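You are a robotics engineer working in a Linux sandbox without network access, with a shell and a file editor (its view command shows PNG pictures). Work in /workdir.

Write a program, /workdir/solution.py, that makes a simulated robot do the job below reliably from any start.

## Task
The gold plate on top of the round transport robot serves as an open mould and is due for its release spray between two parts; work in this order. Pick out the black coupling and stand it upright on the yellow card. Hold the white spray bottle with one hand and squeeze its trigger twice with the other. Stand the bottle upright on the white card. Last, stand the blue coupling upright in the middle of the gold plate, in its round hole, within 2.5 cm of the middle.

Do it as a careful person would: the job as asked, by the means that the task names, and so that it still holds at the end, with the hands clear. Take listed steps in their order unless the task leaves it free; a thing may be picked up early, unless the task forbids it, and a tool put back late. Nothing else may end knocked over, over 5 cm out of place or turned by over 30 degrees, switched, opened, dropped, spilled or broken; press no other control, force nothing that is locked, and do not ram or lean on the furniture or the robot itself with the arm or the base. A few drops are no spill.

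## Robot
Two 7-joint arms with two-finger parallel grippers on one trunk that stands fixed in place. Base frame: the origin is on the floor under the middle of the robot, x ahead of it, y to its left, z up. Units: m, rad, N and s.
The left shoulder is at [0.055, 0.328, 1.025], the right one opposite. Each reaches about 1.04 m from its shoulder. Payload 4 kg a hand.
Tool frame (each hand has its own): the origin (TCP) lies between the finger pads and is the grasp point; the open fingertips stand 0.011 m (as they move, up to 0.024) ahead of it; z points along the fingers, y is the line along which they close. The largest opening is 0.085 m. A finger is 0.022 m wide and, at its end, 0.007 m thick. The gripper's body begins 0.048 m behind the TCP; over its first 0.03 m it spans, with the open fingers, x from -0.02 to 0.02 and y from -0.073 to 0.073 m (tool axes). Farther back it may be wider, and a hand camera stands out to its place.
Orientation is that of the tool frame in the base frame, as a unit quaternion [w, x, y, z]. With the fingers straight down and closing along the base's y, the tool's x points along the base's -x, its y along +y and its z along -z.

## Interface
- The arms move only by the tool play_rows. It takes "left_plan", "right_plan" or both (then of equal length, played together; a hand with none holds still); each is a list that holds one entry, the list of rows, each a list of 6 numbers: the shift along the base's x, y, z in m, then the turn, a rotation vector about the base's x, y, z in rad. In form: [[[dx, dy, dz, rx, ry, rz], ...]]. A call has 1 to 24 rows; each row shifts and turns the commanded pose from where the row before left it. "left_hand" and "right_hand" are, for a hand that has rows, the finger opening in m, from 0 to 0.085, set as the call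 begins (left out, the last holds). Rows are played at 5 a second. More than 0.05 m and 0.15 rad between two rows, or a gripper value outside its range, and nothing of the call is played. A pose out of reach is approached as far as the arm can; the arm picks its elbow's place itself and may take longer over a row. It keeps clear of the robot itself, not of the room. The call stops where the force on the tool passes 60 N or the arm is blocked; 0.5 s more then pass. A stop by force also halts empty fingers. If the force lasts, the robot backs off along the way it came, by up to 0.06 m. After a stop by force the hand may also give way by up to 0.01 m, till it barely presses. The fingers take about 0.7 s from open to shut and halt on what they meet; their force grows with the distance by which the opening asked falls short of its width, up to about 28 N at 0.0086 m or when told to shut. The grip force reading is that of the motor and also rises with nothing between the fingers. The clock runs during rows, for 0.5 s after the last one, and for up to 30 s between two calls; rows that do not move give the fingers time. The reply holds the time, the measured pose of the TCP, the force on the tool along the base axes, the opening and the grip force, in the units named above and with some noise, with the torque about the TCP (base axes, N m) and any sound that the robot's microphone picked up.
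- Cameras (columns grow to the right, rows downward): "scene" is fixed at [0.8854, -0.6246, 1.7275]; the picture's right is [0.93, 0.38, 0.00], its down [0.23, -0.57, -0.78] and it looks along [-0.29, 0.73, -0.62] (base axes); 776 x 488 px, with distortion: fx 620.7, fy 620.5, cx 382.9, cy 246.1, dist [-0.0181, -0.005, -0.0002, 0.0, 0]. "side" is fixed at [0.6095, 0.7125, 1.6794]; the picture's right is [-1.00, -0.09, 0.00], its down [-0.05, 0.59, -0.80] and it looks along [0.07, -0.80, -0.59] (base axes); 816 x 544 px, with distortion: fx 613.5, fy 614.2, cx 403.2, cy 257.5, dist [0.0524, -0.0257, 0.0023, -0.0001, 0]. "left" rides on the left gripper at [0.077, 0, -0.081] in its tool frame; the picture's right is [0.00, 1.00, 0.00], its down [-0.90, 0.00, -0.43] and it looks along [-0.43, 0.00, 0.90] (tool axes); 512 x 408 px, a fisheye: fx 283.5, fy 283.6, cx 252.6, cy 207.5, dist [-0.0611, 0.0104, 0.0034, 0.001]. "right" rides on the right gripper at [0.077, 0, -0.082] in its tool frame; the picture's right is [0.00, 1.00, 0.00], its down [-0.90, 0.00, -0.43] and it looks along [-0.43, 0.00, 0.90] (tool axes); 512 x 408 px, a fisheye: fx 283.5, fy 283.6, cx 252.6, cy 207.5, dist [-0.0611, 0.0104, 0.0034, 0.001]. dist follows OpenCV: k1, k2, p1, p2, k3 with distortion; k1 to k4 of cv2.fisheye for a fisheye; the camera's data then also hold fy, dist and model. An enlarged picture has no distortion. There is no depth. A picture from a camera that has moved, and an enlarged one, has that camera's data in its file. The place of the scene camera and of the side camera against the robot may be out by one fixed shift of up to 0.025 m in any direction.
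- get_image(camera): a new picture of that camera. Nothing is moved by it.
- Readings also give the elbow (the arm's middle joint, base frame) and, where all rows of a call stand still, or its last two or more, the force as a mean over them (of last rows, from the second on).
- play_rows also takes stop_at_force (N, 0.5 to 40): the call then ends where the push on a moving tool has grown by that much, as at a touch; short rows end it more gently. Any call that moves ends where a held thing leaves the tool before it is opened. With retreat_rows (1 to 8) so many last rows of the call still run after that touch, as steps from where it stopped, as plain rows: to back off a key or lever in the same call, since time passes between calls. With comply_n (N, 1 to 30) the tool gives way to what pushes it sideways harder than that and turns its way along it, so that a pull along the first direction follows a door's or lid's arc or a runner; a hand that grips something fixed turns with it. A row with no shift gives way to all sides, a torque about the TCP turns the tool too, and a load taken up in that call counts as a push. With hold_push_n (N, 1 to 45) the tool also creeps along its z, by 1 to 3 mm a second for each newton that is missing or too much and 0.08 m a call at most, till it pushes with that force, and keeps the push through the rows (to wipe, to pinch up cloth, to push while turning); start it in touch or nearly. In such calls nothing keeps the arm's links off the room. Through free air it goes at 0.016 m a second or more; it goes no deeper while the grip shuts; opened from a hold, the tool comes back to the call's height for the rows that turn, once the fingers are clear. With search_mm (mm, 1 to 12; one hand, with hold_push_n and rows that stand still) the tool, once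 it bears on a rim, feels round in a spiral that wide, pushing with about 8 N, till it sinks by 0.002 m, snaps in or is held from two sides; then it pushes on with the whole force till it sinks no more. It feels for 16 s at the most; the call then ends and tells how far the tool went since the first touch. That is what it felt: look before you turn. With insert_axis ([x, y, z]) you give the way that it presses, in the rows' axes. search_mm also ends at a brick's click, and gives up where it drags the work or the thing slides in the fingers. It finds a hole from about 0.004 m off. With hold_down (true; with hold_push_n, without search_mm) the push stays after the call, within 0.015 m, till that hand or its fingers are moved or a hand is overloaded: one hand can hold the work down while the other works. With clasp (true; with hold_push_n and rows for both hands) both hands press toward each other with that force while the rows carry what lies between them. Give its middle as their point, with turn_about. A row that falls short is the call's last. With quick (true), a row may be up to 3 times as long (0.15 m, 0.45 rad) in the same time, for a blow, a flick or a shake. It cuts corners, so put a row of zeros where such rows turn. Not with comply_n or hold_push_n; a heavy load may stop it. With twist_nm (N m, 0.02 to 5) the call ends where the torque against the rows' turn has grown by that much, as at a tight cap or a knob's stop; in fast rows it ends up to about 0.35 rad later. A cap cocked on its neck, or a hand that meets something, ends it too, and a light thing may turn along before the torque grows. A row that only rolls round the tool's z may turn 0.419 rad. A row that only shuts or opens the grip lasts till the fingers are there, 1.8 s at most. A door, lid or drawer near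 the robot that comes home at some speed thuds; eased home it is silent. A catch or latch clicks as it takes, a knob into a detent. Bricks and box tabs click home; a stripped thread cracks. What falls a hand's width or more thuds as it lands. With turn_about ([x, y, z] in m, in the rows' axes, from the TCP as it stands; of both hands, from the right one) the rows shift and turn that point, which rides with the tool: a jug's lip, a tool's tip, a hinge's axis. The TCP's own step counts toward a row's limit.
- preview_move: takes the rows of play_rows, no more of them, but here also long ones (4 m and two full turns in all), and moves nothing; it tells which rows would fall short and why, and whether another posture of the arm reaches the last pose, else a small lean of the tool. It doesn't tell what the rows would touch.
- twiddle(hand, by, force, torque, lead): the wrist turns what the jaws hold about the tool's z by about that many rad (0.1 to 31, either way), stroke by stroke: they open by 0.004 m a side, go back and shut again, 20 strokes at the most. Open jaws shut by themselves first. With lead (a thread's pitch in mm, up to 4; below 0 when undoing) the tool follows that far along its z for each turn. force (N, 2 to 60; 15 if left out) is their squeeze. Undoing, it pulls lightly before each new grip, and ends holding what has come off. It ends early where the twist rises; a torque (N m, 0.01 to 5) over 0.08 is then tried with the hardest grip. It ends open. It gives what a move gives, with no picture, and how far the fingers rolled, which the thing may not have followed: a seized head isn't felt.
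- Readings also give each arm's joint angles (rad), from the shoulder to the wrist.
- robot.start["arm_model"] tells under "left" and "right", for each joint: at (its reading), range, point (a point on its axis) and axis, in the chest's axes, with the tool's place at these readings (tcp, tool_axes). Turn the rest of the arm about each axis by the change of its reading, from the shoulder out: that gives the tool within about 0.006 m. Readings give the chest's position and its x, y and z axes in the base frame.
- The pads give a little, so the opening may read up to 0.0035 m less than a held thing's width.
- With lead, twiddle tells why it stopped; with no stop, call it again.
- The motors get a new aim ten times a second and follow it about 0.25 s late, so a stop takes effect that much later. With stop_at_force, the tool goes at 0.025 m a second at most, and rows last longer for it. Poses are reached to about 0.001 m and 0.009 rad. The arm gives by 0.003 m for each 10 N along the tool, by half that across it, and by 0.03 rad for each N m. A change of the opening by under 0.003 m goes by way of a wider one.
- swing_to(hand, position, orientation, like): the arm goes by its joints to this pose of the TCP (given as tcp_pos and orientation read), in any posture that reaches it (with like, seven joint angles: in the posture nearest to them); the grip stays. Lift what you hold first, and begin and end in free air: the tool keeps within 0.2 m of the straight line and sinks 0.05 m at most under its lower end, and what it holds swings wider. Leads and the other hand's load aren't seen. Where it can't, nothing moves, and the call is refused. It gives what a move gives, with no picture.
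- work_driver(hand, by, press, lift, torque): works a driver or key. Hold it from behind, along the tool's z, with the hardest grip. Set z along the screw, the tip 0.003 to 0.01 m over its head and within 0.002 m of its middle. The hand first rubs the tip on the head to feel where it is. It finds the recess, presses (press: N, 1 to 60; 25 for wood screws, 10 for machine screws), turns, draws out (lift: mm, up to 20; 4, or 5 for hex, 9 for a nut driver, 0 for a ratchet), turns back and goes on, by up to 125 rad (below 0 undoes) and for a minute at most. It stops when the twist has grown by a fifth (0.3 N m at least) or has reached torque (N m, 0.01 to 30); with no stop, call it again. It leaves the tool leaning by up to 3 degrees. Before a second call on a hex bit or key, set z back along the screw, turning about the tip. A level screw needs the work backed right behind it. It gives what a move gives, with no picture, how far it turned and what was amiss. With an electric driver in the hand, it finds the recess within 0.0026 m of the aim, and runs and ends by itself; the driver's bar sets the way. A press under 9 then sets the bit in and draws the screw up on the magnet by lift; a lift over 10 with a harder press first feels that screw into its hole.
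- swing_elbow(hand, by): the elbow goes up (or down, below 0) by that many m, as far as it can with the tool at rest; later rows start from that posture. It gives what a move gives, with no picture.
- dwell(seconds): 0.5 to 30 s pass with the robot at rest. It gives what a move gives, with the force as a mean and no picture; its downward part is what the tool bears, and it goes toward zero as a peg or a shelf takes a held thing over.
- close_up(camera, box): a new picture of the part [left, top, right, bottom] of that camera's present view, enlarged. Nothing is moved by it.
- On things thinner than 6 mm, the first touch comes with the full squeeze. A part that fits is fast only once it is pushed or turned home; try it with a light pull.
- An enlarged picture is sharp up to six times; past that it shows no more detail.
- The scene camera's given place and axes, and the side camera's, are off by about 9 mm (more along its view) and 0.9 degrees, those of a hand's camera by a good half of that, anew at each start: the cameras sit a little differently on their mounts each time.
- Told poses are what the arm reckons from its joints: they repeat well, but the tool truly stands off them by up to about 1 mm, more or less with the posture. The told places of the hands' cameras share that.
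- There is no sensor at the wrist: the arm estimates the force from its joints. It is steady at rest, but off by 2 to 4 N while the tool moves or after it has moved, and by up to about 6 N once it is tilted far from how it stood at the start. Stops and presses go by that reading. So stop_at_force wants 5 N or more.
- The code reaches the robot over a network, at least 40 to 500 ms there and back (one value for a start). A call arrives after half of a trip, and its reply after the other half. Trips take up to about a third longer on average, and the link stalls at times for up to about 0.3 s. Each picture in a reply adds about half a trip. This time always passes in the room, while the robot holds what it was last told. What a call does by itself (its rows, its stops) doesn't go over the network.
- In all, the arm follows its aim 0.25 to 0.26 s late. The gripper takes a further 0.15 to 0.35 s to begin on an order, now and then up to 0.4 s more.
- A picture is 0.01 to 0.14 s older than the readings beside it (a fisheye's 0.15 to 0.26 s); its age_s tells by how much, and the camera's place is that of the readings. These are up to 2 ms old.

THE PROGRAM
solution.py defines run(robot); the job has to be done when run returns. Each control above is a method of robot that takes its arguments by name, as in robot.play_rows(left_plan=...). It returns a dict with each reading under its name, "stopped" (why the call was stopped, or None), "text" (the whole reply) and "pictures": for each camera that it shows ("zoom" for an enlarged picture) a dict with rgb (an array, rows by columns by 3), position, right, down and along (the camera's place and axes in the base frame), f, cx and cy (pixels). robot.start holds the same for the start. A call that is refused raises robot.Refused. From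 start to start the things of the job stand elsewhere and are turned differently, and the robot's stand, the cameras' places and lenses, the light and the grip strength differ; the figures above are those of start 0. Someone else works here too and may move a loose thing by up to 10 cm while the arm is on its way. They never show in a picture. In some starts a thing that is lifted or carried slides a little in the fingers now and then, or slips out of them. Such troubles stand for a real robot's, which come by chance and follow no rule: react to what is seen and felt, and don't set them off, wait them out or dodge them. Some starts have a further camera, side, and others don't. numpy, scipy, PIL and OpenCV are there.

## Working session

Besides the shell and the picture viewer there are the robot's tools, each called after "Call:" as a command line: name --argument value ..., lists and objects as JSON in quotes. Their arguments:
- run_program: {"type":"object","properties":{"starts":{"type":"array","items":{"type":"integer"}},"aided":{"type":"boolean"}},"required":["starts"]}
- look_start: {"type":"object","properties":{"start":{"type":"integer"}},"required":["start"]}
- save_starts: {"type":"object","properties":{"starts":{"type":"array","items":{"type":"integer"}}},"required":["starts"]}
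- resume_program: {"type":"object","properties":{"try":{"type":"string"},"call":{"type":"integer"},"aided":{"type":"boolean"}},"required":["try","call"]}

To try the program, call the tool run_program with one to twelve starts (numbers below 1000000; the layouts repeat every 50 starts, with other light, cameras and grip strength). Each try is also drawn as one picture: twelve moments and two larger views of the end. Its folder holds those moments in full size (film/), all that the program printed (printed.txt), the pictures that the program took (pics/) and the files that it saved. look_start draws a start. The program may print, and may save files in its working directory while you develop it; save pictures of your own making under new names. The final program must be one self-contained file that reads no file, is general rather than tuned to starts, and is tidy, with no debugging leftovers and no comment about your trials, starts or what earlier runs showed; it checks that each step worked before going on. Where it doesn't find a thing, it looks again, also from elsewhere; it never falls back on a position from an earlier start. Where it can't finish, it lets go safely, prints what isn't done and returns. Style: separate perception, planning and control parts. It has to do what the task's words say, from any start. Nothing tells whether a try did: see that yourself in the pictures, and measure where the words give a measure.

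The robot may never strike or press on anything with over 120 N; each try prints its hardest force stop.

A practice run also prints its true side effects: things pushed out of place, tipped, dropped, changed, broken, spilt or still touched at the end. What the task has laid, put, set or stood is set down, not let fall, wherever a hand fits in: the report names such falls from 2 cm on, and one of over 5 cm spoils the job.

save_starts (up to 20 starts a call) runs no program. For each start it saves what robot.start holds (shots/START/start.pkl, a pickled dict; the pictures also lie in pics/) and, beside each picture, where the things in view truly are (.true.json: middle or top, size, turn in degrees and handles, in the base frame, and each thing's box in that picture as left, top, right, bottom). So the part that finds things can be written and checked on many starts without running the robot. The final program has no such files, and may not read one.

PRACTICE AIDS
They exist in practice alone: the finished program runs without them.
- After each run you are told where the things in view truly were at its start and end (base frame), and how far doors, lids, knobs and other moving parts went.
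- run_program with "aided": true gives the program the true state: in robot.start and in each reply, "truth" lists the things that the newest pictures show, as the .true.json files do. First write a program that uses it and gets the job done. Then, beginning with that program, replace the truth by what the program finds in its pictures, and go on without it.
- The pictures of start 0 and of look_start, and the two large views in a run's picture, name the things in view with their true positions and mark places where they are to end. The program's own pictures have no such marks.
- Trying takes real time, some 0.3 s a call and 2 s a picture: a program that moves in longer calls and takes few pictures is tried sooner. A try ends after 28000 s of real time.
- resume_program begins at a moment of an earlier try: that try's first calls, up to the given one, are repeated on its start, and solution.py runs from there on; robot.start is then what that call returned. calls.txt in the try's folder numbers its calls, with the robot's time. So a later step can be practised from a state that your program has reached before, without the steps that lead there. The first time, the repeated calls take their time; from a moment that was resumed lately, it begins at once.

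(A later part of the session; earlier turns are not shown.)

```bash
cd /workdir && cat src/40_planning.py src/50_control.py
```

```text
# ======================================================================================
# Planning: holds, stances and routes, each rated by a cost
# ======================================================================================

STANDOFF = 0.08
HOVER = 0.025
NECK_HEIGHT = 0.189
TRIGGER_STANDOFF = 0.11

HUBS = {side: tool_pose((0.35, 0.34 * sign, 1.43), -35 * DEG * sign, 35 * DEG)
        for side, sign in LEFTWARD.items()}
HUB_JOINTS = [-0.15, -0.29, 0.5, 1.22, -0.77, 1.74, 0.95]
LOOKOUTS = [(side, tool_pose((x, y * sign, z), heading * DEG * sign, dip * DEG))
            for x, y, z, heading, dip in ((0.45, 0.08, 1.38, -10, 40), (0.58, 0.28, 1.36, -60, 38))
            for side, sign in LEFTWARD.items()]

Hold = namedtuple("Hold", "side grip opening cost")
Hold.__doc__ = "A way to hold a thing; grip is the tool's pose in the thing's frame."
Stance = namedtuple("Stance", "cost hold pose tool")
Stance.__doc__ = "A hand that holds a thing at a pose."


def cheapest(stances):
    return min(filter(None, stances), key=lambda stance: stance.cost, default=None)


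@lru_cache(maxsize=None)
def holds_for(name, upright=True):
    """The bottle is held by its neck, where the collar keeps it from falling."""
    if name == BOTTLE:
        grips = [(backed(tool_pose((0, 0, NECK_HEIGHT), sign * heading * DEG, 0), 0.004),
                  1.5 * (heading in (105, 165))) for sign in (1, -1)
                 for heading in (0, 15, 30, 45, 60, 75, 90, 105, 165, 180)]
        return [Hold(side, grip, 0.043, cost) for side, (grip, cost) in product(SIDES, grips[:-1])]
    if upright:
        grips = [(tool_pose((0, 0, height), 0, dip * DEG), abs(dip - 50) / 50 + 100 * (height - 0.04))
                 for dip, height in product((35, 50, 65, 80), (0.04, 0.046, 0.051))]
    else:
        grips = [(tool_pose((0, 0, 0.038), 0, dip * DEG) @ rigid((0, 0, -short), (0, 0, roll)),
                  50 * short) for dip, short, roll in product((-50, -25, 0, 25, 40, 55, 70),
                                                              (0, 0.008, 0.014), (0, np.pi))]
    return [Hold(side, grip, 0.043, cost) for side, (grip, cost) in product(SIDES, grips)]


def is_upright(pose):
    return lean(pose) < 15 * DEG


def turned(pose, step=10):
    return np.array([pose @ rigid(turn=(0, 0, yaw * DEG)) for yaw in range(0, 360, step)])


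def equivalents(name, pose):
    """The poses in which the thing looks just the same and offers its holds the right way up."""
    if name == BOTTLE:
        return pose[None]
    if is_upright(pose):
        return turned(pose)
    level = np.arctan2(pose[2, 1], pose[2, 0])
    return np.array([pose @ rigid(turn=(0, 0, level + roll * DEG))
                     for roll in (0, 180, -20, 20, 160, 200)])


def trigger_grip(holding):
    """The open hand opposite the holding one, a pad just ahead of the trigger (bottle's frame)."""
    heading = -np.copysign(90 * DEG, holding[1, 2])
    return backed(tool_pose((0.0495 - FULL_OPENING / 2, 0, 0.2), heading, 0), 0.001)


def postures(side, tools):
    """For an array of tool poses: likely elbows, wrists, and strains (inf if out of reach)."""
    shoulder, pointing = SHOULDERS[side], tools[:, :3, 2]
    wrists = tools[:, :3, 3] - WRIST_LENGTH * pointing
    reach = np.linalg.norm(wrists - shoulder, axis=1, keepdims=True)
    along = (wrists - shoulder) / reach
    up = (0, 0, 1) - along * along[:, 2:]
    up /= np.linalg.norm(up, axis=1, keepdims=True) + 1e-9
    opening = np.arccos(np.minimum((reach ** 2 + UPPER_ARM ** 2 - FOREARM ** 2)
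                                   / (2 * reach * UPPER_ARM), 1))
    swivels = np.array([0, -25, 25, -45, 45])[:, None, None] * DEG
    outward = np.cos(swivels) * up + np.sin(swivels) * np.cross(along, up)
    elbows = shoulder + UPPER_ARM * (np.cos(opening) * along + np.sin(opening) * outward)
    bend, reach = angle_between(wrists - elbows, pointing), reach[:, 0]
    strains = (0.1 * bend ** 2 + (np.maximum(bend - 1.5, 0) / 0.3) ** 2 + 2 * swivels[:, 0] ** 2
               + (np.maximum(np.abs(reach - 0.5) - 0.12, 0) / 0.07) ** 2)
    strains[(reach < 0.29) | (reach > 0.72) | (bend > 1.95)] = np.inf
    return elbows[strains.argmin(axis=0), np.arange(len(tools))], wrists, strains.min(axis=0)


def strain(side, *tools):
    """For arrays of tool poses of equal length, the highest strain at each index."""
    return np.max([postures(side, poses)[2] for poses in tools], axis=0)


def crowding(room):
    return (0.012 / room) ** 2 if room > 0.002 else np.inf


class Planner:
    """Chooses stances and routes for the scene and the arms as they are."""

    def __init__(self, scene, arms):
        self.scene, self.arms = scene, arms
        self.failed = []

    def room(self, side, tools, gap, ignore=None, carried=None, other_arm=True):
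        """For each tool pose, the least distance of the arm and the balls it carries (tool frame)
        from the things, the trunk and the other arm. It is below zero at the top's level."""
        tools = np.asarray(tools)
        local = hand_balls(gap) if carried is None else np.vstack([hand_balls(gap), carried])
        hands = np.array([placed_balls(tool, local) for tool in tools])
        balls = np.concatenate([hands, link_balls(*postures(side, tools)[:2])], axis=1).reshape(-1, 4)
        distances = [np.hypot(*balls[:, :2].T) - balls[:, 3] - TRUNK_RADIUS,
                     8 * (balls[:, 2] - balls[:, 3] - TOP_Z)]
        distances += [SHAPES[name].distance(pose, balls) for name, pose in self.scene.poses().items()
                      if name != ignore and name not in CARDS]
        if other_arm:
            other = self.arms.balls(OTHER[side], coarse=True)
            distances.append((cdist(balls[:, :3], other[:, :3]) - other[:, 3]).min(axis=1) - balls[:, 3])
        return np.min(distances, axis=0).reshape(len(tools), -1).min(axis=1)

    def habit(self, side, tools):
        """Small costs that favour tool poses near the present one, and shun those that failed."""
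        def apart(pose):
            cosine = (np.einsum("nij,ij->n", tools[:, :3, :3], pose[:3, :3]) - 1) / 2
            return (np.linalg.norm(tools[:, :3, 3] - pose[:3, 3], axis=1),
                    np.arccos(np.clip(cosine, -1, 1)))

        distance, angle = apart(self.arms.tool(side))
        costs = 0.5 * distance + 0.2 * angle
        for failed_side, pose in self.failed:
            distance, angle = apart(pose)
            costs += 4 * ((failed_side == side) & (distance < 0.05) & (angle < 25 * DEG))
        return costs

    def stance(self, name, hold, poses, extra=0):
        """The best of these poses at which to take up or set down the thing, or None."""
        tools = poses @ hold.grip
        costs = (hold.cost + extra + self.habit(hold.side, tools)
                 + strain(hold.side, tools, backed(tools, STANDOFF), raised(tools, 2 * HOVER)))
        best, limit = None, np.inf
        for index in np.argsort(costs):
            if costs[index] >= limit:
                break
            way = [backed(tools[index], back) for back in (0, 0.02, 0.045, STANDOFF)]
            way.append(raised(tools[index], HOVER))
            cost = costs[index] + crowding(self.room(hold.side, way, hold.opening, name).min())
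            if cost < limit:
                best, limit = Stance(cost, hold, poses[index], tools[index]), cost
        return best

    def seating(self, name, support):
        """A function that gives, for a hold, the best stance for standing the thing there."""
        seat = self.scene.seat(support)
        shifts = [0] if support == PLATE else [0, -0.015, 0.015, -0.03, 0.03]
        others = [other for other in SHAPES if other not in CARDS and other != support]
        poses, extra = [], []
        for shift in shifts:
            for pose in turned(seat @ rigid((shift, 0, 0))):
                across = (pose[:3, 0] @ seat[:3, 1]) ** 2 if name == BOTTLE else 0
                poses.append(pose)
                extra.append(60 * abs(shift) + 1.5 * across
                             + crowding(self.scene.free_space(name, pose, others)))
        return lambda hold: self.stance(name, hold, np.array(poses), np.array(extra))

    def aiming(self, hold):
        """The best stance for spraying the plate, in which the other hand can get at the trigger."""
        if abs(hold.grip[1, 2]) < np.cos(12 * DEG):
            return None
        target = self.scene.resting[PLATE][:3, 3] + (0, 0, PLATE_HEIGHT)
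        poses = np.array([rigid((*target[:2], TOP_Z + height), (0, 0, heading * DEG))
                          @ rigid((-distance, 0, 0), (0, tilt * DEG, 0)) @ rigid((0, 0, -NECK_HEIGHT))
                          for heading, distance, height, tilt in product(
                              range(-60, 61, 10), (0.26, 0.31, 0.36, 0.41), (0.225, 0.285), (22, 35))])
        miss = angle_between(poses[:, :3, 0], target - (poses @ np.r_[NOZZLE, 1])[:, :3])
        side, helper = hold.side, OTHER[hold.side]
        tools, helping = poses @ hold.grip, poses @ trigger_grip(hold.grip)
        costs = ((miss / (10 * DEG)) ** 2 + strain(side, tools) + self.habit(side, tools)
                 + strain(helper, helping, backed(helping, TRIGGER_STANDOFF)))
        carried = placed_balls(invert(hold.grip), SHAPES[BOTTLE].balls)
        best, limit = None, np.inf
        for index in np.argsort(costs):
            if costs[index] >= limit:
                break
            upright = self.untilted(tools[index], poses[index])
            way = [helping[index], backed(helping[index], TRIGGER_STANDOFF)]
            room = min(self.room(side, [upright, *line(upright, tools[index], 1, 0.2)], 0.03,
                                 BOTTLE, carried).min(),
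                       self.room(helper, way, FULL_OPENING, BOTTLE, other_arm=False).min())
            cost = costs[index] + crowding(room - 0.012)
            if cost < limit:
                best, limit = Stance(cost, hold, poses[index], tools[index]), cost
        return best

    @staticmethod
    def untilted(tool, pose):
        """The tool, turned where it is so that the thing it holds at this pose is upright."""
        axis = np.cross(pose[:3, 2], (0, 0, 1))
        return nudged(tool, turn=axis * lean(pose) / max(np.linalg.norm(axis), 1e-9))

    def parking(self, name, picks, next_holds=None, rest=np.eye(4)):
        """The best free spot on the top for the thing, once it is held as in one of the picks,
        from which one of the next holds can take it up again: (pick, stance there) or None."""
        here = self.scene.poses()[name][:2, 3]
        spots = disc_grid(self.scene.top, TOP_RADIUS - 0.07, 0.055)
        spots = spots[np.argsort(np.linalg.norm(spots - here, axis=1))]
        floor = min((hold.cost for hold in next_holds or ()), default=0)
        plans = []
        for spot in spots:
            base = rigid((*spot, TOP_Z))
            way = 2 * np.linalg.norm(spot - here)
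            for pose in ([base] if is_round(SHAPES[name], rest) else turned(base, 15)) @ rest:
                space = self.scene.free_space(name, pose, SHAPES)
                if space < 0.015:
                    continue
                poses = equivalents(name, pose)
                again = Stance(0, None, None, None) if next_holds is None else cheapest(
                    self.stance(name, hold, poses) for hold in next_holds)
                for pick in picks if again else ():
                    put = self.stance(name, pick.hold, poses, way + again.cost + crowding(space / 2))
                    if put:
                        plans.append((pick, put))
            if plans and min(put.cost for _, put in plans) < floor + 3 + 8 * way:
                break
        return min(plans, key=lambda plan: plan[0].cost + plan[1].cost, default=None)

    def useful_holds(self, name, purpose, count=6):
        stances = sorted(filter(None, map(purpose, holds_for(name))), key=lambda stance: stance.cost)
        return [stance.hold._replace(cost=stance.cost) for stance in stances[:count]]

    def pick(self, name, purpose):
        """How to take up the thing for a purpose, which gives a stance for each hold that suits it.

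        The result is the stance, and None or the stance in which to park it for a better hold.
        """
        pose = self.scene.resting[name]
        picks = [self.stance(name, hold, equivalents(name, pose))
                 for hold in holds_for(name, is_upright(pose))]
        picks = sorted(filter(None, picks), key=lambda stance: stance.cost)
        if not picks:
            raise Setback(f"no hand can get at the {name}")
        plans = []
        if is_upright(pose):
            for pick in picks:
                if plans and pick.cost > min(cost for cost, _ in plans):
                    break
                use = purpose(pick.hold)
                plans += [(pick.cost + use.cost, (pick, None))] if use else []
        useful = self.useful_holds(name, purpose)
        if not useful:
            raise Setback(f"no hand can bring the {name} to where it is needed")
        if all(cost > picks[0].cost + useful[0].cost + 6 for cost, _ in plans):
            plan = self.parking(name, picks[:24], useful)
            if plan is None and not is_upright(pose):
                righting = [hold for hold in holds_for(name, False) if hold.grip[2, 2] < -0.6]
                plan = self.parking(name, picks[:8], righting, LYING)
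            plans += [(plan[0].cost + plan[1].cost + 5, plan)] if plan else []
        if not plans:
            raise Setback(f"no way to get a useful hold on the {name}")
        return min(plans, key=lambda plan: plan[0])[1]

    def route(self, side, end, anyhow=False):
        """The cheapest way of straight legs to this tool pose, as a list of poses.

        Unless it is wanted anyhow, there is none if every way comes too near to something.
        """
        start, load = self.arms.tool(side), self.scene.load(side)
        carried = placed_balls(self.scene.held[load][1], SHAPES[load].balls) if load else None
        gap = round(self.arms.gap(side), 3)
        middle = nudged(start, (end[:3, 3] - start[:3, 3]) / 2, turn_between(start, end) / 2)
        across = rigid(turn=(0, 0, bearing(end[:3, 3] - start[:3, 3])))[:3, 1]
        stops = [raised(pose, rise) for pose in (start, end) for rise in (0.035, 0.07, 0.14, 0.28)]
        stops += [backed(start, 0.1), backed(end, 0.1), HUBS[side]]
        stops += [nudged(middle, aside * across + (0, 0, rise))
                  for aside, rise in product((0, -0.1, 0.1, -0.2, 0.2), (0, 0.07, 0.2))]
        stops = [start, end, *np.array(stops)[np.isfinite(strain(side, np.array(stops)))]]
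        costs = np.array([[0.05 + np.dot(separation(first, second), (1, 0.1)) for second in stops]
                          for first in stops])
        checked, blocked = set(), 1000
        least = min(0.002, self.room(side, [start], gap, load, carried)[0] - 0.001)
        while True:
            totals, earlier = dijkstra(costs, indices=0, return_predecessors=True)
            if totals[1] > blocked and not anyhow:
                raise Setback(f"no clear way for the {side} arm")
            legs, stop = [], 1
            while stop != 0:
                legs.insert(0, (earlier[stop], stop))
                stop = earlier[stop]
            for first, second in set(legs) - checked:
                tools = np.array(line(stops[first], stops[second], 0.02, 0.1))
                room = self.room(side, tools, gap, load, carried)
                out_of_reach = np.isinf(strain(side, tools)[2:]).any()
                costs[first, second] += (np.sum(np.maximum(1 - room / 0.03, 0) ** 2) / 2
                                         + blocked * (np.sum(room < least) + out_of_reach))
            if checked.issuperset(legs):
                way = [stops[second] for _, second in legs]
                done = self.arms.reachable_legs(side, way)
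                if done == len(way) or costs[legs[done]] > blocked:
                    return way
                costs[legs[done]] += blocked
            checked.update(legs)
# ======================================================================================
# Control
# ======================================================================================

Pace = namedtuple("Pace", "step swing")
BRISK, STEADY, GENTLE, CREEPING = (Pace(0.04, 0.12), Pace(0.02, 0.08), Pace(0.012, 0.05),
                                   Pace(0.003, 0.02))


def row_between(first, second):
    return np.r_[second[:3, 3] - first[:3, 3], turn_between(first, second)].tolist()


class Arms:
    """The arms and grippers, with their latest readings."""

    MOST_ROWS = 24

    def __init__(self, robot):
        self.robot = robot
        self.reading = robot.start
        self.clicks = 0

    def tool(self, side):
        w, x, y, z = self.reading[side + "_orientation"]
        return rigid(self.reading[side + "_tcp_pos"], Rotation.from_quat([x, y, z, w]).as_rotvec())

    def gap(self, side):
        return self.reading[side + "_finger_gap"]

    def force(self, side):
        return np.array(self.reading[side + "_force"])

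    def is_gripping(self, side):
        """Whether the shut fingers are as far apart as a coupling or the bottle's neck is thick."""
        return 0.018 < self.gap(side) < 0.038

    def balls(self, side, coarse=False):
        """Balls that fill the whole arm as it stands."""
        tool, elbow = self.tool(side), np.array(self.reading[side + "_elbow"])
        hand = hand_balls(round(self.gap(side), 3))
        if coarse:
            hand = np.vstack([hand[hand[:, 3] > 0.015], (0, 0, -0.025, 0.035 + self.gap(side) / 2)])
        return np.vstack([placed_balls(tool, hand), link_balls(SHOULDERS[side], elbow),
                          link_balls(elbow, backed(tool, WRIST_LENGTH)[:3, 3])])

    def call(self, control, **arguments):
        try:
            self.reading = control(**arguments)
        except self.robot.Refused as refusal:
            raise Setback(f"a move was refused: {refusal}") from refusal
        self.clicks += "click" in self.reading["text"].partition("heard")[2]

    def wait(self, seconds):
        self.call(self.robot.dwell, seconds=seconds)

    def grip(self, side, opening):
        self.call(self.robot.play_rows, **{side + "_plan": [[[0.0] * 6]], side + "_hand": opening})

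    def move(self, side, target, pace, **options):
        """Go straight toward the target; the result tells whether the move ran to its end."""
        poses = [self.tool(side), *line(self.tool(side), target, *pace)]
        rows = [row_between(first, second) for first, second in zip(poses, poses[1:])]
        for first in range(0, len(rows), self.MOST_ROWS):
            self.call(self.robot.play_rows, **{side + "_plan": [rows[first:first + self.MOST_ROWS]]},
                      **options)
            if self.reading["stopped"]:
                return False
        return True

    def go(self, side, target, pace, **options):
        """Go straight to the target, and make sure of being there."""
        for distance, angle in ((0.003, 2 * DEG), (0.008, 4 * DEG)):
            if not self.move(side, target, pace, **options):
                raise Setback(f"the {side} arm was stopped: {self.reading['stopped']}")
            if close_to(self.tool(side), target, distance, angle):
                return
        raise Setback(f"the {side} arm fell short")

    def follow(self, side, way, pace):
        for target in way:
            self.go(side, target, pace)
            if self.reading[side + "_elbow"][2] < TOP_Z + 0.18:
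                with suppress(Setback):
                    self.call(self.robot.swing_elbow, hand=side, by=0.12)

    def reachable_legs(self, side, way):
        """How many legs of this way the arm can follow from where it is."""
        poses = [self.tool(side), *way]
        rows = [row_between(first, second) for first, second in zip(poses, way)]
        for count in range(len(rows), 0, -1):
            with suppress(self.robot.Refused):
                reply = self.robot.preview_move(**{side + "_plan": [rows[:count]]})
                if f"{side} hand would fall short" not in reply:
                    return count
        return 0

    def swing_to_hub(self, side):
        """Take up the usual posture at the hub, from a pose high above the things."""
        usual = np.allclose(self.reading[side + "_joint angles"], HUB_JOINTS, atol=0.4)
        if not (usual and close_to(self.tool(side), HUBS[side], 0.01, 3 * DEG)):
            x, y, z, w = Rotation.from_matrix(HUBS[side][:3, :3]).as_quat().tolist()
            self.call(self.robot.swing_to, hand=side, position=HUBS[side][:3, 3].tolist(),
                      orientation=[w, x, y, z], like=HUB_JOINTS)

    def lower(self, side, target):
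        """Lower a held thing to the target pose of the tool and feel for its support.

        The result is the height over the target at which it came to bear.
        """
        for _ in range(3):
            before = self.tool(side)[2, 3]
            free = self.move(side, raised(target, -0.007), CREEPING, stop_at_force=6)
            height = self.tool(side)[2, 3]
            if free or height < target[2, 3] + 0.003 or before - height < 0.003:
                break
        return height - target[2, 3]
```

```bash
cd /workdir && cat src/60_job.py src/35_scene.py
```

```text
# ======================================================================================
# The job
# ======================================================================================

class Job:
    """The steps of the job; each one checks its result and is tried again after a setback."""

    STROKES = 2
    ATTEMPTS = 10
    REGRASPS = 6

    def __init__(self, robot):
        self.arms = Arms(robot)
        self.eyes = Eyes(robot, self.arms)
        self.scene = Scene(self.arms)
        self.planner = Planner(self.scene, self.arms)
        self.strokes = 0
        self.regrasps = 0
        self.set_down_things = set()

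    # ---- looking ---------------------------------------------------------------------

    def look(self, centre=None, radius=0.1, lookout=None):
        """Update the scene from the hands that stand high, and from close views of a ball."""
        self.arms.wait(0.5)
        self.check_loads()
        wide = [side for side in SIDES if side == lookout or self.is_home(side)]
        for side in wide:
            self.eyes.calibrate(side)
        views = self.eyes.views(wide, centre, radius)
        self.scene.update(views)
        return views

    def inspect(self, name, lookout=None):
        """Look closely at a thing that has been seen before."""
        middle = BOTTLE_HEAD if name == BOTTLE else SHAPES[name].centre
        centre = apply(self.scene.poses()[name], middle)
        views = self.look(centre, max(0.085, SHAPES[name].radius * (name != BOTTLE) + 0.02), lookout)
        if name in COUPLINGS and name in self.scene.resting and name not in self.scene.missing:
            self.scene.examine(name, views)

    def locate(self, *names):
        """Look for all that is missing, from elsewhere too; the named things have to be found."""
        for side, lookout in LOOKOUTS:
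            if self.scene.missing and not self.scene.load(side):
                with suppress(Setback):
                    self.travel(side, lookout)
                    self.look(lookout=side)
                self.withdraw(side)
        for name in self.scene.missing.intersection(names):
            raise Setback(f"the {name} can't be found")

    # ---- moving ----------------------------------------------------------------------

    def is_home(self, side):
        return close_to(self.arms.tool(side), HUBS[side], 0.02, 5 * DEG)

    def check_loads(self):
        for name, (side, _) in self.scene.held.items():
            if not self.arms.is_gripping(side):
                raise Setback(f"the {name} slipped out of the fingers")

    def travel(self, side, target):
        way = self.planner.route(side, target)
        self.arms.follow(side, way, STEADY if self.scene.load(side) else BRISK)
        self.check_loads()

    def withdraw(self, side):
        if not self.is_home(side):
            self.arms.follow(side, self.planner.route(side, HUBS[side], anyhow=True), BRISK)
        self.arms.swing_to_hub(side)

    def attempt_stance(self, stance, move):
        """Make a move that serves a stance; if it fails, other stances are preferred from then on."""
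        try:
            move()
        except Setback:
            if all(self.arms.is_gripping(side) for side, _ in self.scene.held.values()):
                self.planner.failed.append((stance.hold.side, stance.tool))
            raise

    # ---- taking up and setting down --------------------------------------------------

    def grasp(self, name, purpose):
        """Take up a resting thing; the result is None, or a pose in which to park it first."""
        side = None
        for _ in range(5):
            pick, parking = self.planner.pick(name, purpose())
            standoff = backed(pick.tool, STANDOFF)
            if side == pick.hold.side and close_to(self.arms.tool(side), standoff, 0.04, 30 * DEG):
                break
            if side not in (None, pick.hold.side):
                self.withdraw(side)
            side = pick.hold.side
            self.arms.grip(side, pick.hold.opening)
            self.attempt_stance(pick, lambda: self.travel(side, standoff))
            self.inspect(name)
            if name in self.scene.missing:
                raise Setback(f"the {name} is no longer where it was")
        else:
            raise Setback(f"the {name} does not stay put")
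        self.attempt_stance(pick, lambda: self.close_in(name, pick))
        self.scene.take(side, name)
        self.set_down_things.discard(name)
        self.lift(name)
        return parking and parking.pose

    def close_in(self, name, pick):
        side, standoff = pick.hold.side, backed(pick.tool, STANDOFF)
        self.travel(side, standoff)
        try:
            self.arms.go(side, pick.tool, GENTLE, stop_at_force=12)
            self.arms.grip(side, 0.0)
            if not self.arms.is_gripping(side):
                raise Setback(f"the fingers missed the {name}")
        except Setback:
            self.arms.grip(side, pick.hold.opening)
            self.arms.move(side, standoff, GENTLE)
            raise

    def clearing(self, pose):
        """How far a thing at this pose is raised to be clear of what it rests on or in."""
        in_plate = np.linalg.norm(pose[:2, 3] - self.scene.resting[PLATE][:2, 3]) < HOLE_RADIUS
        return HOVER + in_plate * (PLATE_HEIGHT - HOLE_FLOOR)

    def lift(self, name):
        side = self.scene.holder(name)
        height = self.clearing(self.scene.poses()[name])
        self.arms.go(side, raised(self.arms.tool(side), height), GENTLE)
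        self.check_loads()

    def present_hold(self, name):
        side, in_hand = self.scene.held[name]
        return Hold(side, invert(in_hand), holds_for(name)[0].opening, 0)

    def set_down(self, name, purpose):
        """Set the held thing down in the stance that suits the purpose best, and back off."""
        side, watched = self.scene.holder(name), None
        for _ in range(5):
            put = purpose()(self.present_hold(name))
            if put is None:
                raise Setback(f"no room to set the {name} down")
            hover = raised(put.tool, self.clearing(put.pose))
            self.attempt_stance(put, lambda: self.travel(side, hover))
            if watched is not None and np.linalg.norm(put.pose[:3, 3] - watched) < 0.02:
                break
            watched = put.pose[:3, 3]
            if name == BOTTLE:
                self.inspect(name)
            else:
                self.look(watched + (0, 0, 0.03), 0.12)
        else:
            raise Setback(f"the place for the {name} does not stay put")
        height = self.arms.lower(side, put.tool)
        self.check_loads()
        if height > 0.014:
            self.arms.move(side, hover, GENTLE)
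            raise Setback(f"the {name} came to bear too high")
        self.arms.grip(side, put.hold.opening)
        self.scene.leave(name, put.pose)
        self.set_down_things.add(name)
        self.arms.go(side, backed(self.arms.tool(side), STANDOFF), GENTLE)
        self.withdraw(side)
        self.inspect(name)

    def park(self, name, pose):
        def there(hold):
            return self.planner.stance(name, hold, equivalents(name, pose))

        self.set_down(name, lambda: there)
        self.locate(name)

    def put_aside(self, name, purpose=None):
        """Stand the held thing on a free spot, if possible one from which it suits the purpose."""
        held = [Stance(0, self.present_hold(name), None, None)]
        useful = purpose and self.planner.useful_holds(name, purpose())
        plan = useful and self.planner.parking(name, held, useful) or self.planner.parking(name, held)
        if plan is None and name in COUPLINGS:
            plan = self.planner.parking(name, held, rest=LYING)
        if plan is None:
            raise Setback(f"no free spot for the {name}")
        self.park(name, plan[1].pose)

    def fetch(self, name, purpose):
        """End with the thing in a hand, in a hold that suits the purpose.

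        A purpose gives, for the scene as it is, a function from a hold to a stance or None.
        """
        for _ in range(5):
            if name not in self.scene.held:
                parking = self.grasp(name, purpose)
                if parking is not None:
                    self.park(name, parking)
            elif purpose()(self.present_hold(name)) is None:
                self.put_aside(name, purpose)
            if name in self.scene.held:
                return
        raise Setback(f"no useful hold on the {name} was reached")

    # ---- the steps -------------------------------------------------------------------

    def get_ready(self):
        for side in SIDES:
            tool = self.arms.tool(side)
            self.arms.move(side, raised(tool, max(TOP_Z + 0.19 - tool[2, 3], 0)), BRISK,
                           **{side + "_hand": FULL_OPENING})
            self.arms.swing_to_hub(side)
        self.look()
        self.locate(*SHAPES)

    def is_placed(self, name, support):
        return name in self.set_down_things and self.scene.stands_on(name, support)

    def place(self, name, support):
        def purpose():
            if support in self.scene.missing:
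                raise Setback(f"the {support} is no longer where it was")
            return self.planner.seating(name, support)

        self.locate(name, support)
        if not self.is_placed(name, support):
            self.fetch(name, purpose)
            self.set_down(name, purpose)
        if not self.is_placed(name, support):
            raise Setback(f"the {name} does not stand as it should on the {support}")

    def spray(self):
        def purpose():
            return self.planner.aiming

        self.locate(BOTTLE, PLATE)
        while self.strokes < self.STROKES:
            self.fetch(BOTTLE, purpose)
            self.inspect(BOTTLE)
            if not self.needs_regrasp():
                self.aim_and_squeeze()
            if self.strokes < self.STROKES:
                self.regrasps += 1
                self.put_aside(BOTTLE, purpose)

    def needs_regrasp(self):
        """Whether the bottle has slid down so far that a holding finger is behind its trigger."""
        height = self.present_hold(BOTTLE).grip[2, 3]
        return height > NECK_HEIGHT + 0.0045 and self.regrasps < self.REGRASPS

    def aim_and_squeeze(self):
        """Point the bottle at the plate and squeeze, for as long as the hold stays good."""
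        aim = self.planner.aiming(self.present_hold(BOTTLE))
        if aim is None:
            raise Setback("the bottle can't be aimed at the plate")
        side, helper = aim.hold.side, OTHER[aim.hold.side]
        grip = trigger_grip(aim.hold.grip)
        self.attempt_stance(aim, lambda: self.travel(side, self.planner.untilted(aim.tool, aim.pose)))
        self.attempt_stance(aim, lambda: self.arms.go(side, aim.tool, GENTLE))
        self.look()
        if np.linalg.norm(aim.pose[:3, 1] @ (self.scene.resting[PLATE] - aim.pose)[:3, 3]) > 0.035:
            raise Setback("the plate is no longer where it was")
        self.arms.grip(helper, FULL_OPENING)
        self.attempt_stance(aim, lambda: self.travel(helper, backed(aim.pose @ grip, TRIGGER_STANDOFF)))
        self.watch_trigger()
        if not self.needs_regrasp():
            self.arms.go(helper, backed(self.scene.poses()[BOTTLE] @ grip, 0.05), STEADY)
            try:
                while self.strokes < self.STROKES and not self.needs_regrasp():
                    self.squeeze(helper, self.scene.poses()[BOTTLE] @ grip)
            finally:
                self.arms.move(helper, backed(self.arms.tool(helper), TRIGGER_STANDOFF), GENTLE)
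        self.withdraw(helper)
        self.arms.go(side, self.planner.untilted(self.arms.tool(side), self.scene.poses()[BOTTLE]),
                     GENTLE)

    def watch_trigger(self):
        self.arms.wait(0.5)
        self.check_loads()
        head = apply(self.scene.poses()[BOTTLE], BOTTLE_HEAD)
        return self.scene.trigger_angle(self.eyes.views([], head, 0.085))

    def squeeze(self, side, ready):
        """One stroke: the pad pulls the trigger home from the ready pose and lets it return."""
        forward = self.scene.poses()[BOTTLE][:3, 0]
        self.arms.go(side, ready, GENTLE, stop_at_force=10)
        clicks, rest, pull, angle = self.arms.clicks, self.arms.force(side), 0.017, 0
        try:
            for _ in range(4):
                self.arms.move(side, nudged(self.arms.tool(side), -pull * forward), CREEPING)
                angle = self.watch_trigger()
                if angle > 18.5 * DEG or (self.arms.force(side) - rest) @ forward > 12:
                    break
                pull = min(0.001 + 0.037 * (20 * DEG - angle), 0.005)
        finally:
            taken = self.arms.clicks > clicks or angle > 14 * DEG
            self.strokes += taken
            for _ in range(2):
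                self.arms.move(side, nudged(ready, 0.004 * forward), GENTLE)
        if not taken:
            raise Setback("the trigger did not go in")
        if self.watch_trigger() > 6 * DEG:
            raise Setback("the trigger did not return")

    # ---- the whole -------------------------------------------------------------------

    def recover(self):
        """Get the empty hands clear and see how things stand."""
        for name, (side, _) in list(self.scene.held.items()):
            if not self.arms.is_gripping(side):
                self.scene.lose(name)
                self.arms.move(side, raised(backed(self.arms.tool(side), 0.03), 0.04), STEADY)
        for side in SIDES:
            if not self.scene.load(side):
                self.withdraw(side)
        doubtful = [name for name in COUPLINGS if name in self.scene.missing]
        self.look()
        for name in doubtful:
            self.locate(name)
            self.inspect(name)

    def achieve(self, step):
        """Whether the step could be done."""
        for attempt in range(self.ATTEMPTS):
            try:
                if attempt:
                    self.recover()
                step()
                return True
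            except Setback as setback:
                print(f"Setback: {setback}.")
        return False

    def let_go(self):
        for name in list(self.scene.held):
            self.put_aside(name)
        for side in SIDES:
            self.withdraw(side)

    def work(self):
        """Do the steps in their order; the result lists those that are not done."""
        def placing(name, support):
            return (f"stand the {name} on the {support}", lambda: self.place(name, support),
                    lambda: self.is_placed(name, support))

        steps = [placing(BLACK, YELLOW),
                 ("squeeze the trigger twice", self.spray, lambda: self.strokes >= self.STROKES),
                 placing(BOTTLE, WHITE), placing(BLUE, PLATE)]
        going = self.achieve(self.get_ready)
        for _, step, is_done in steps * 2:
            if going and not is_done():
                going = self.achieve(step)
        self.achieve(self.let_go)
        return [label for label, _, is_done in steps if not is_done()]


def run(robot):
    undone = Job(robot).work()
    print("Not done: " + "; ".join(undone) + "." if undone else "The job is done.")
class Eyes:
    """The two hand cameras."""

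    GRIPPER_BOX = [80, 235, 430, 408]
    WIDE_BOX = [96, 20, 416, 290]

    def __init__(self, robot, arms):
        self.robot, self.arms = robot, arms
        self.corrections = {}

    def picture(self, side, box):
        try:
            return self.robot.close_up(camera=side, box=box)["pictures"]["zoom"]
        except self.robot.Refused as refusal:
            raise Setback(f"no picture: {refusal}") from refusal

    def calibrate(self, side):
        """Find how the camera sits on its hand, unless that is known; the gripper must be open."""
        if side not in self.corrections and self.arms.gap(side) > FULL_OPENING - 0.001:
            picture = self.picture(side, self.GRIPPER_BOX)
            told = CAMERA_MOUNT.copy()
            told[:3, 3] = apply(invert(self.arms.tool(side)), picture["position"])
            mount = fit_mount(picture, told)
            if mount is not None:
                self.corrections[side] = invert(told) @ mount

    def view(self, side, box):
        picture = self.picture(side, box)
        pose = picture_pose(picture) @ self.corrections.get(side, np.eye(4))
        return View(side, picture, pose, np.vstack([self.arms.balls(arm) for arm in SIDES]))

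    def box_round(self, side, centre, radius):
        """The part of the camera's own picture that shows this ball, or None."""
        lens = self.robot.start["pictures"][side]
        size = np.array(lens["rgb"].shape[1::-1])
        local = apply(invert(self.arms.tool(side) @ CAMERA_MOUNT), centre)
        off_axis, way = np.arctan2(np.hypot(*local[:2]), local[2]), bearing(local)
        out = lens["f"] * off_axis * (1 + lens["dist"][0] * off_axis ** 2)
        pixel = out * np.array([np.cos(way), np.sin(way)]) + (lens["cx"], lens["cy"])
        if off_axis > 1 or (pixel < 10).any() or (pixel > size - 10).any():
            return None
        half = np.clip(lens["f"] * radius / np.linalg.norm(local), 43, 170)
        middle = np.clip(pixel, half, size - half)
        return np.r_[middle - half, middle + half].astype(int).tolist()

    def views(self, wide_sides, centre=None, radius=0.1):
        """Wide views from these hands, and enlarged ones of a ball from all that can see it."""
        boxes = [(side, self.WIDE_BOX) for side in wide_sides]
        if centre is not None:
            boxes += [(side, self.box_round(side, centre, radius)) for side in SIDES]
        return [self.view(side, box) for side, box in boxes if box is not None]


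class Scene:
    """Where the things are. A missing thing keeps the pose at which it was last seen."""

    LEAST_SEEN = {BOTTLE: 2e-4, PLATE: 20e-4, BLUE: 1.5e-4, BLACK: 1.5e-4, YELLOW: 8e-4, WHITE: 8e-4}
    GOOD, PLAUSIBLE = 0.4, -0.1

    def __init__(self, arms):
        self.arms = arms
        self.top = None
        self.greys = {}
        self.resting = {}
        self.held = {}
        self.missing = set(SHAPES)

    def holder(self, name):
        return self.held[name][0] if name in self.held else None

    def load(self, side):
        return next((name for name in self.held if self.holder(name) == side), None)

    def poses(self):
        carried = {name: self.arms.tool(side) @ in_hand for name, (side, in_hand) in self.held.items()}
        return {**self.resting, **carried}

    def take(self, side, name):
        """Note that the pads have closed on the thing, which centres it between them."""
        tool, pose = self.arms.tool(side), self.resting.pop(name)
        in_hand = invert(tool) @ pose
        pinched = (0, 0, apply(invert(pose), tool[:3, 3])[2])
        self.held[name] = side, nudged(in_hand, (0, -apply(in_hand, pinched)[1], 0))

    def leave(self, name, pose):
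        del self.held[name]
        self.resting[name] = pose

    def lose(self, name):
        self.leave(name, rigid(self.floor(self.poses()[name][None, :2, 3])[0]))
        self.missing.add(name)

    def floor(self, places):
        """The places (x, y), each with the height of what a coupling would stand on there."""
        points = np.c_[places, np.full(len(places), TOP_Z)]
        if PLATE in self.resting:
            local = apply(invert(self.resting[PLATE]), points) + (0, 0, PLATE_HEIGHT / 2)
            on_plate = np.any([part.distance(local) < 0 for part in SHAPES[PLATE].parts], axis=0)
            in_hole = np.linalg.norm(local[:, :2], axis=1) < HOLE_RADIUS - 0.008
            points[:, 2] += np.where(in_hole, HOLE_FLOOR, on_plate * PLATE_HEIGHT)
        return points

    def free_space(self, name, pose, others):
        """The distance of the thing, at this pose, from the nearest of the others."""
        balls = placed_balls(pose, SHAPES[name].balls)
        return min((SHAPES[other].distance(self.resting[other], balls).min()
                    for other in others if other != name and other in self.resting), default=1)

    def attend(self, views, name):
        """Blank out in the views whatever could hide the thing or be taken for it."""
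        poses = self.poses()
        solids = [] if name == BOTTLE else [other for other in poses if other not in self.missing
                                            and other != name and other not in CARDS]
        bodies, gold = [], []
        for other in solids:
            for part in SHAPES[other].parts:
                is_backdrop = name in COUPLINGS and part.colour == SHAPES[PLATE].key
                (gold if is_backdrop else bodies).append(apply(poses[other], part.points))
        between_pads = name in self.held and name != BLACK
        for view in views:
            view.prepare(bodies, gold, self.arms.tool(self.holder(name))[:3, 3] if between_pads else None)

    def update(self, views):
        """Bring all poses up to date with these views."""
        if self.top is None:
            self.top = find_top(views)
            if self.top is None:
                return
        for view in views:
            self.greys[view.side] = view.balance(self.top, self.greys.get(view.side))
        for name in SHAPES:
            self.attend(views, name)
            if name in self.held:
                self.track_held(name, views, SHAPES[name])
            else:
                self.track_resting(name, views)

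    def track_held(self, name, views, shape):
        side, in_hand = self.held[name]
        tool = self.arms.tool(side)
        before, after = judge(shape, tool @ in_hand, views), refine_held(shape, views, tool, in_hand)
        gain = 0.1 if name == BLACK else 0.02
        if after.agreement > self.PLAUSIBLE and after.score > before.score + gain * after.seen:
            self.held[name] = side, invert(tool) @ after.pose

    def track_resting(self, name, views):
        shape, matches = SHAPES[name], []
        if name not in self.missing:
            before = judge(shape, self.resting[name], views)
            if before.seen < self.LEAST_SEEN[name]:
                return
            after = refine_resting(shape, views, before.pose)
            matches.append(after if after.score > before.score + 0.02 * before.seen else before)
        if not matches or matches[0].agreement < self.GOOD:
            places = disc_grid(self.top, TOP_RADIUS - 0.015, 0.01)
            if name in COUPLINGS:
                found = search(shape, views, self.floor(places))
                if found.agreement < self.GOOD:
                    found = best_of([found, search(shape, views, self.floor(places), LYING)])
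            else:
                found = search(shape, views, np.c_[places, np.full(len(places), TOP_Z)])
            if not matches or found.score > matches[0].score + 0.1 * found.seen:
                matches.append(refine_resting(shape, views, found.pose))
        match = matches[-1]
        if match.agreement > self.PLAUSIBLE and match.seen > self.LEAST_SEEN[name] / 2:
            self.resting[name] = match.pose
            self.missing.discard(name)
        else:
            self.missing.add(name)

    def examine(self, name, views):
        """Tell from enlarged views whether a resting coupling stands, lies or leans."""
        shape = SHAPES[name]
        self.attend(views, name)
        slanted = search_slanted(shape, views, apply(self.resting[name], shape.centre))
        middle = apply(slanted.pose, shape.centre)
        standing = search(shape, views, self.floor(disc_grid(middle, 0.025, 0.005)))
        standing = refine_resting(shape, views, standing.pose)
        flat = rigid((*middle[:2], TOP_Z), (0, 0, bearing(slanted.pose[:3, 2]))) @ LYING
        settled = best_of([standing, refine_resting(shape, views, flat)])
        propped = self.free_space(name, slanted.pose, (PLATE, BOTTLE)) < 0.006
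        if lean(slanted.pose) < 15 * DEG:
            self.resting[name] = standing.pose
        elif not propped or slanted.score < settled.score + 0.1 * settled.seen:
            self.resting[name] = settled.pose
        else:
            self.resting[name] = slanted.pose

    def trigger_angle(self, views):
        """How far the held bottle's trigger is pulled; the bottle's pose is updated as well."""
        for view in views:
            view.balance(self.top, self.greys[view.side])
        self.attend(views, BOTTLE)
        self.track_held(BOTTLE, views, BOTTLE_BUT_TRIGGER)
        return trigger_angle(views, self.poses()[BOTTLE])

    def seat(self, support):
        """The pose of a thing that stands in the middle of this card, or in the plate's hole."""
        return raised(self.resting[support], HOLE_FLOOR if support == PLATE else CARD_THICKNESS)

    def stands_on(self, name, support):
        if name in self.held or {name, support} & self.missing:
            return False
        local = invert(self.seat(support)) @ self.resting[name]
        if support == PLATE:
            inside = np.hypot(*local[:2, 3]) < 0.018
        else:
            inside = (np.abs(local[:2, 3]) < (0.042, 0.02)).all()
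        return inside and abs(local[2, 3]) < 0.01 and lean(local) < 10 * DEG
```

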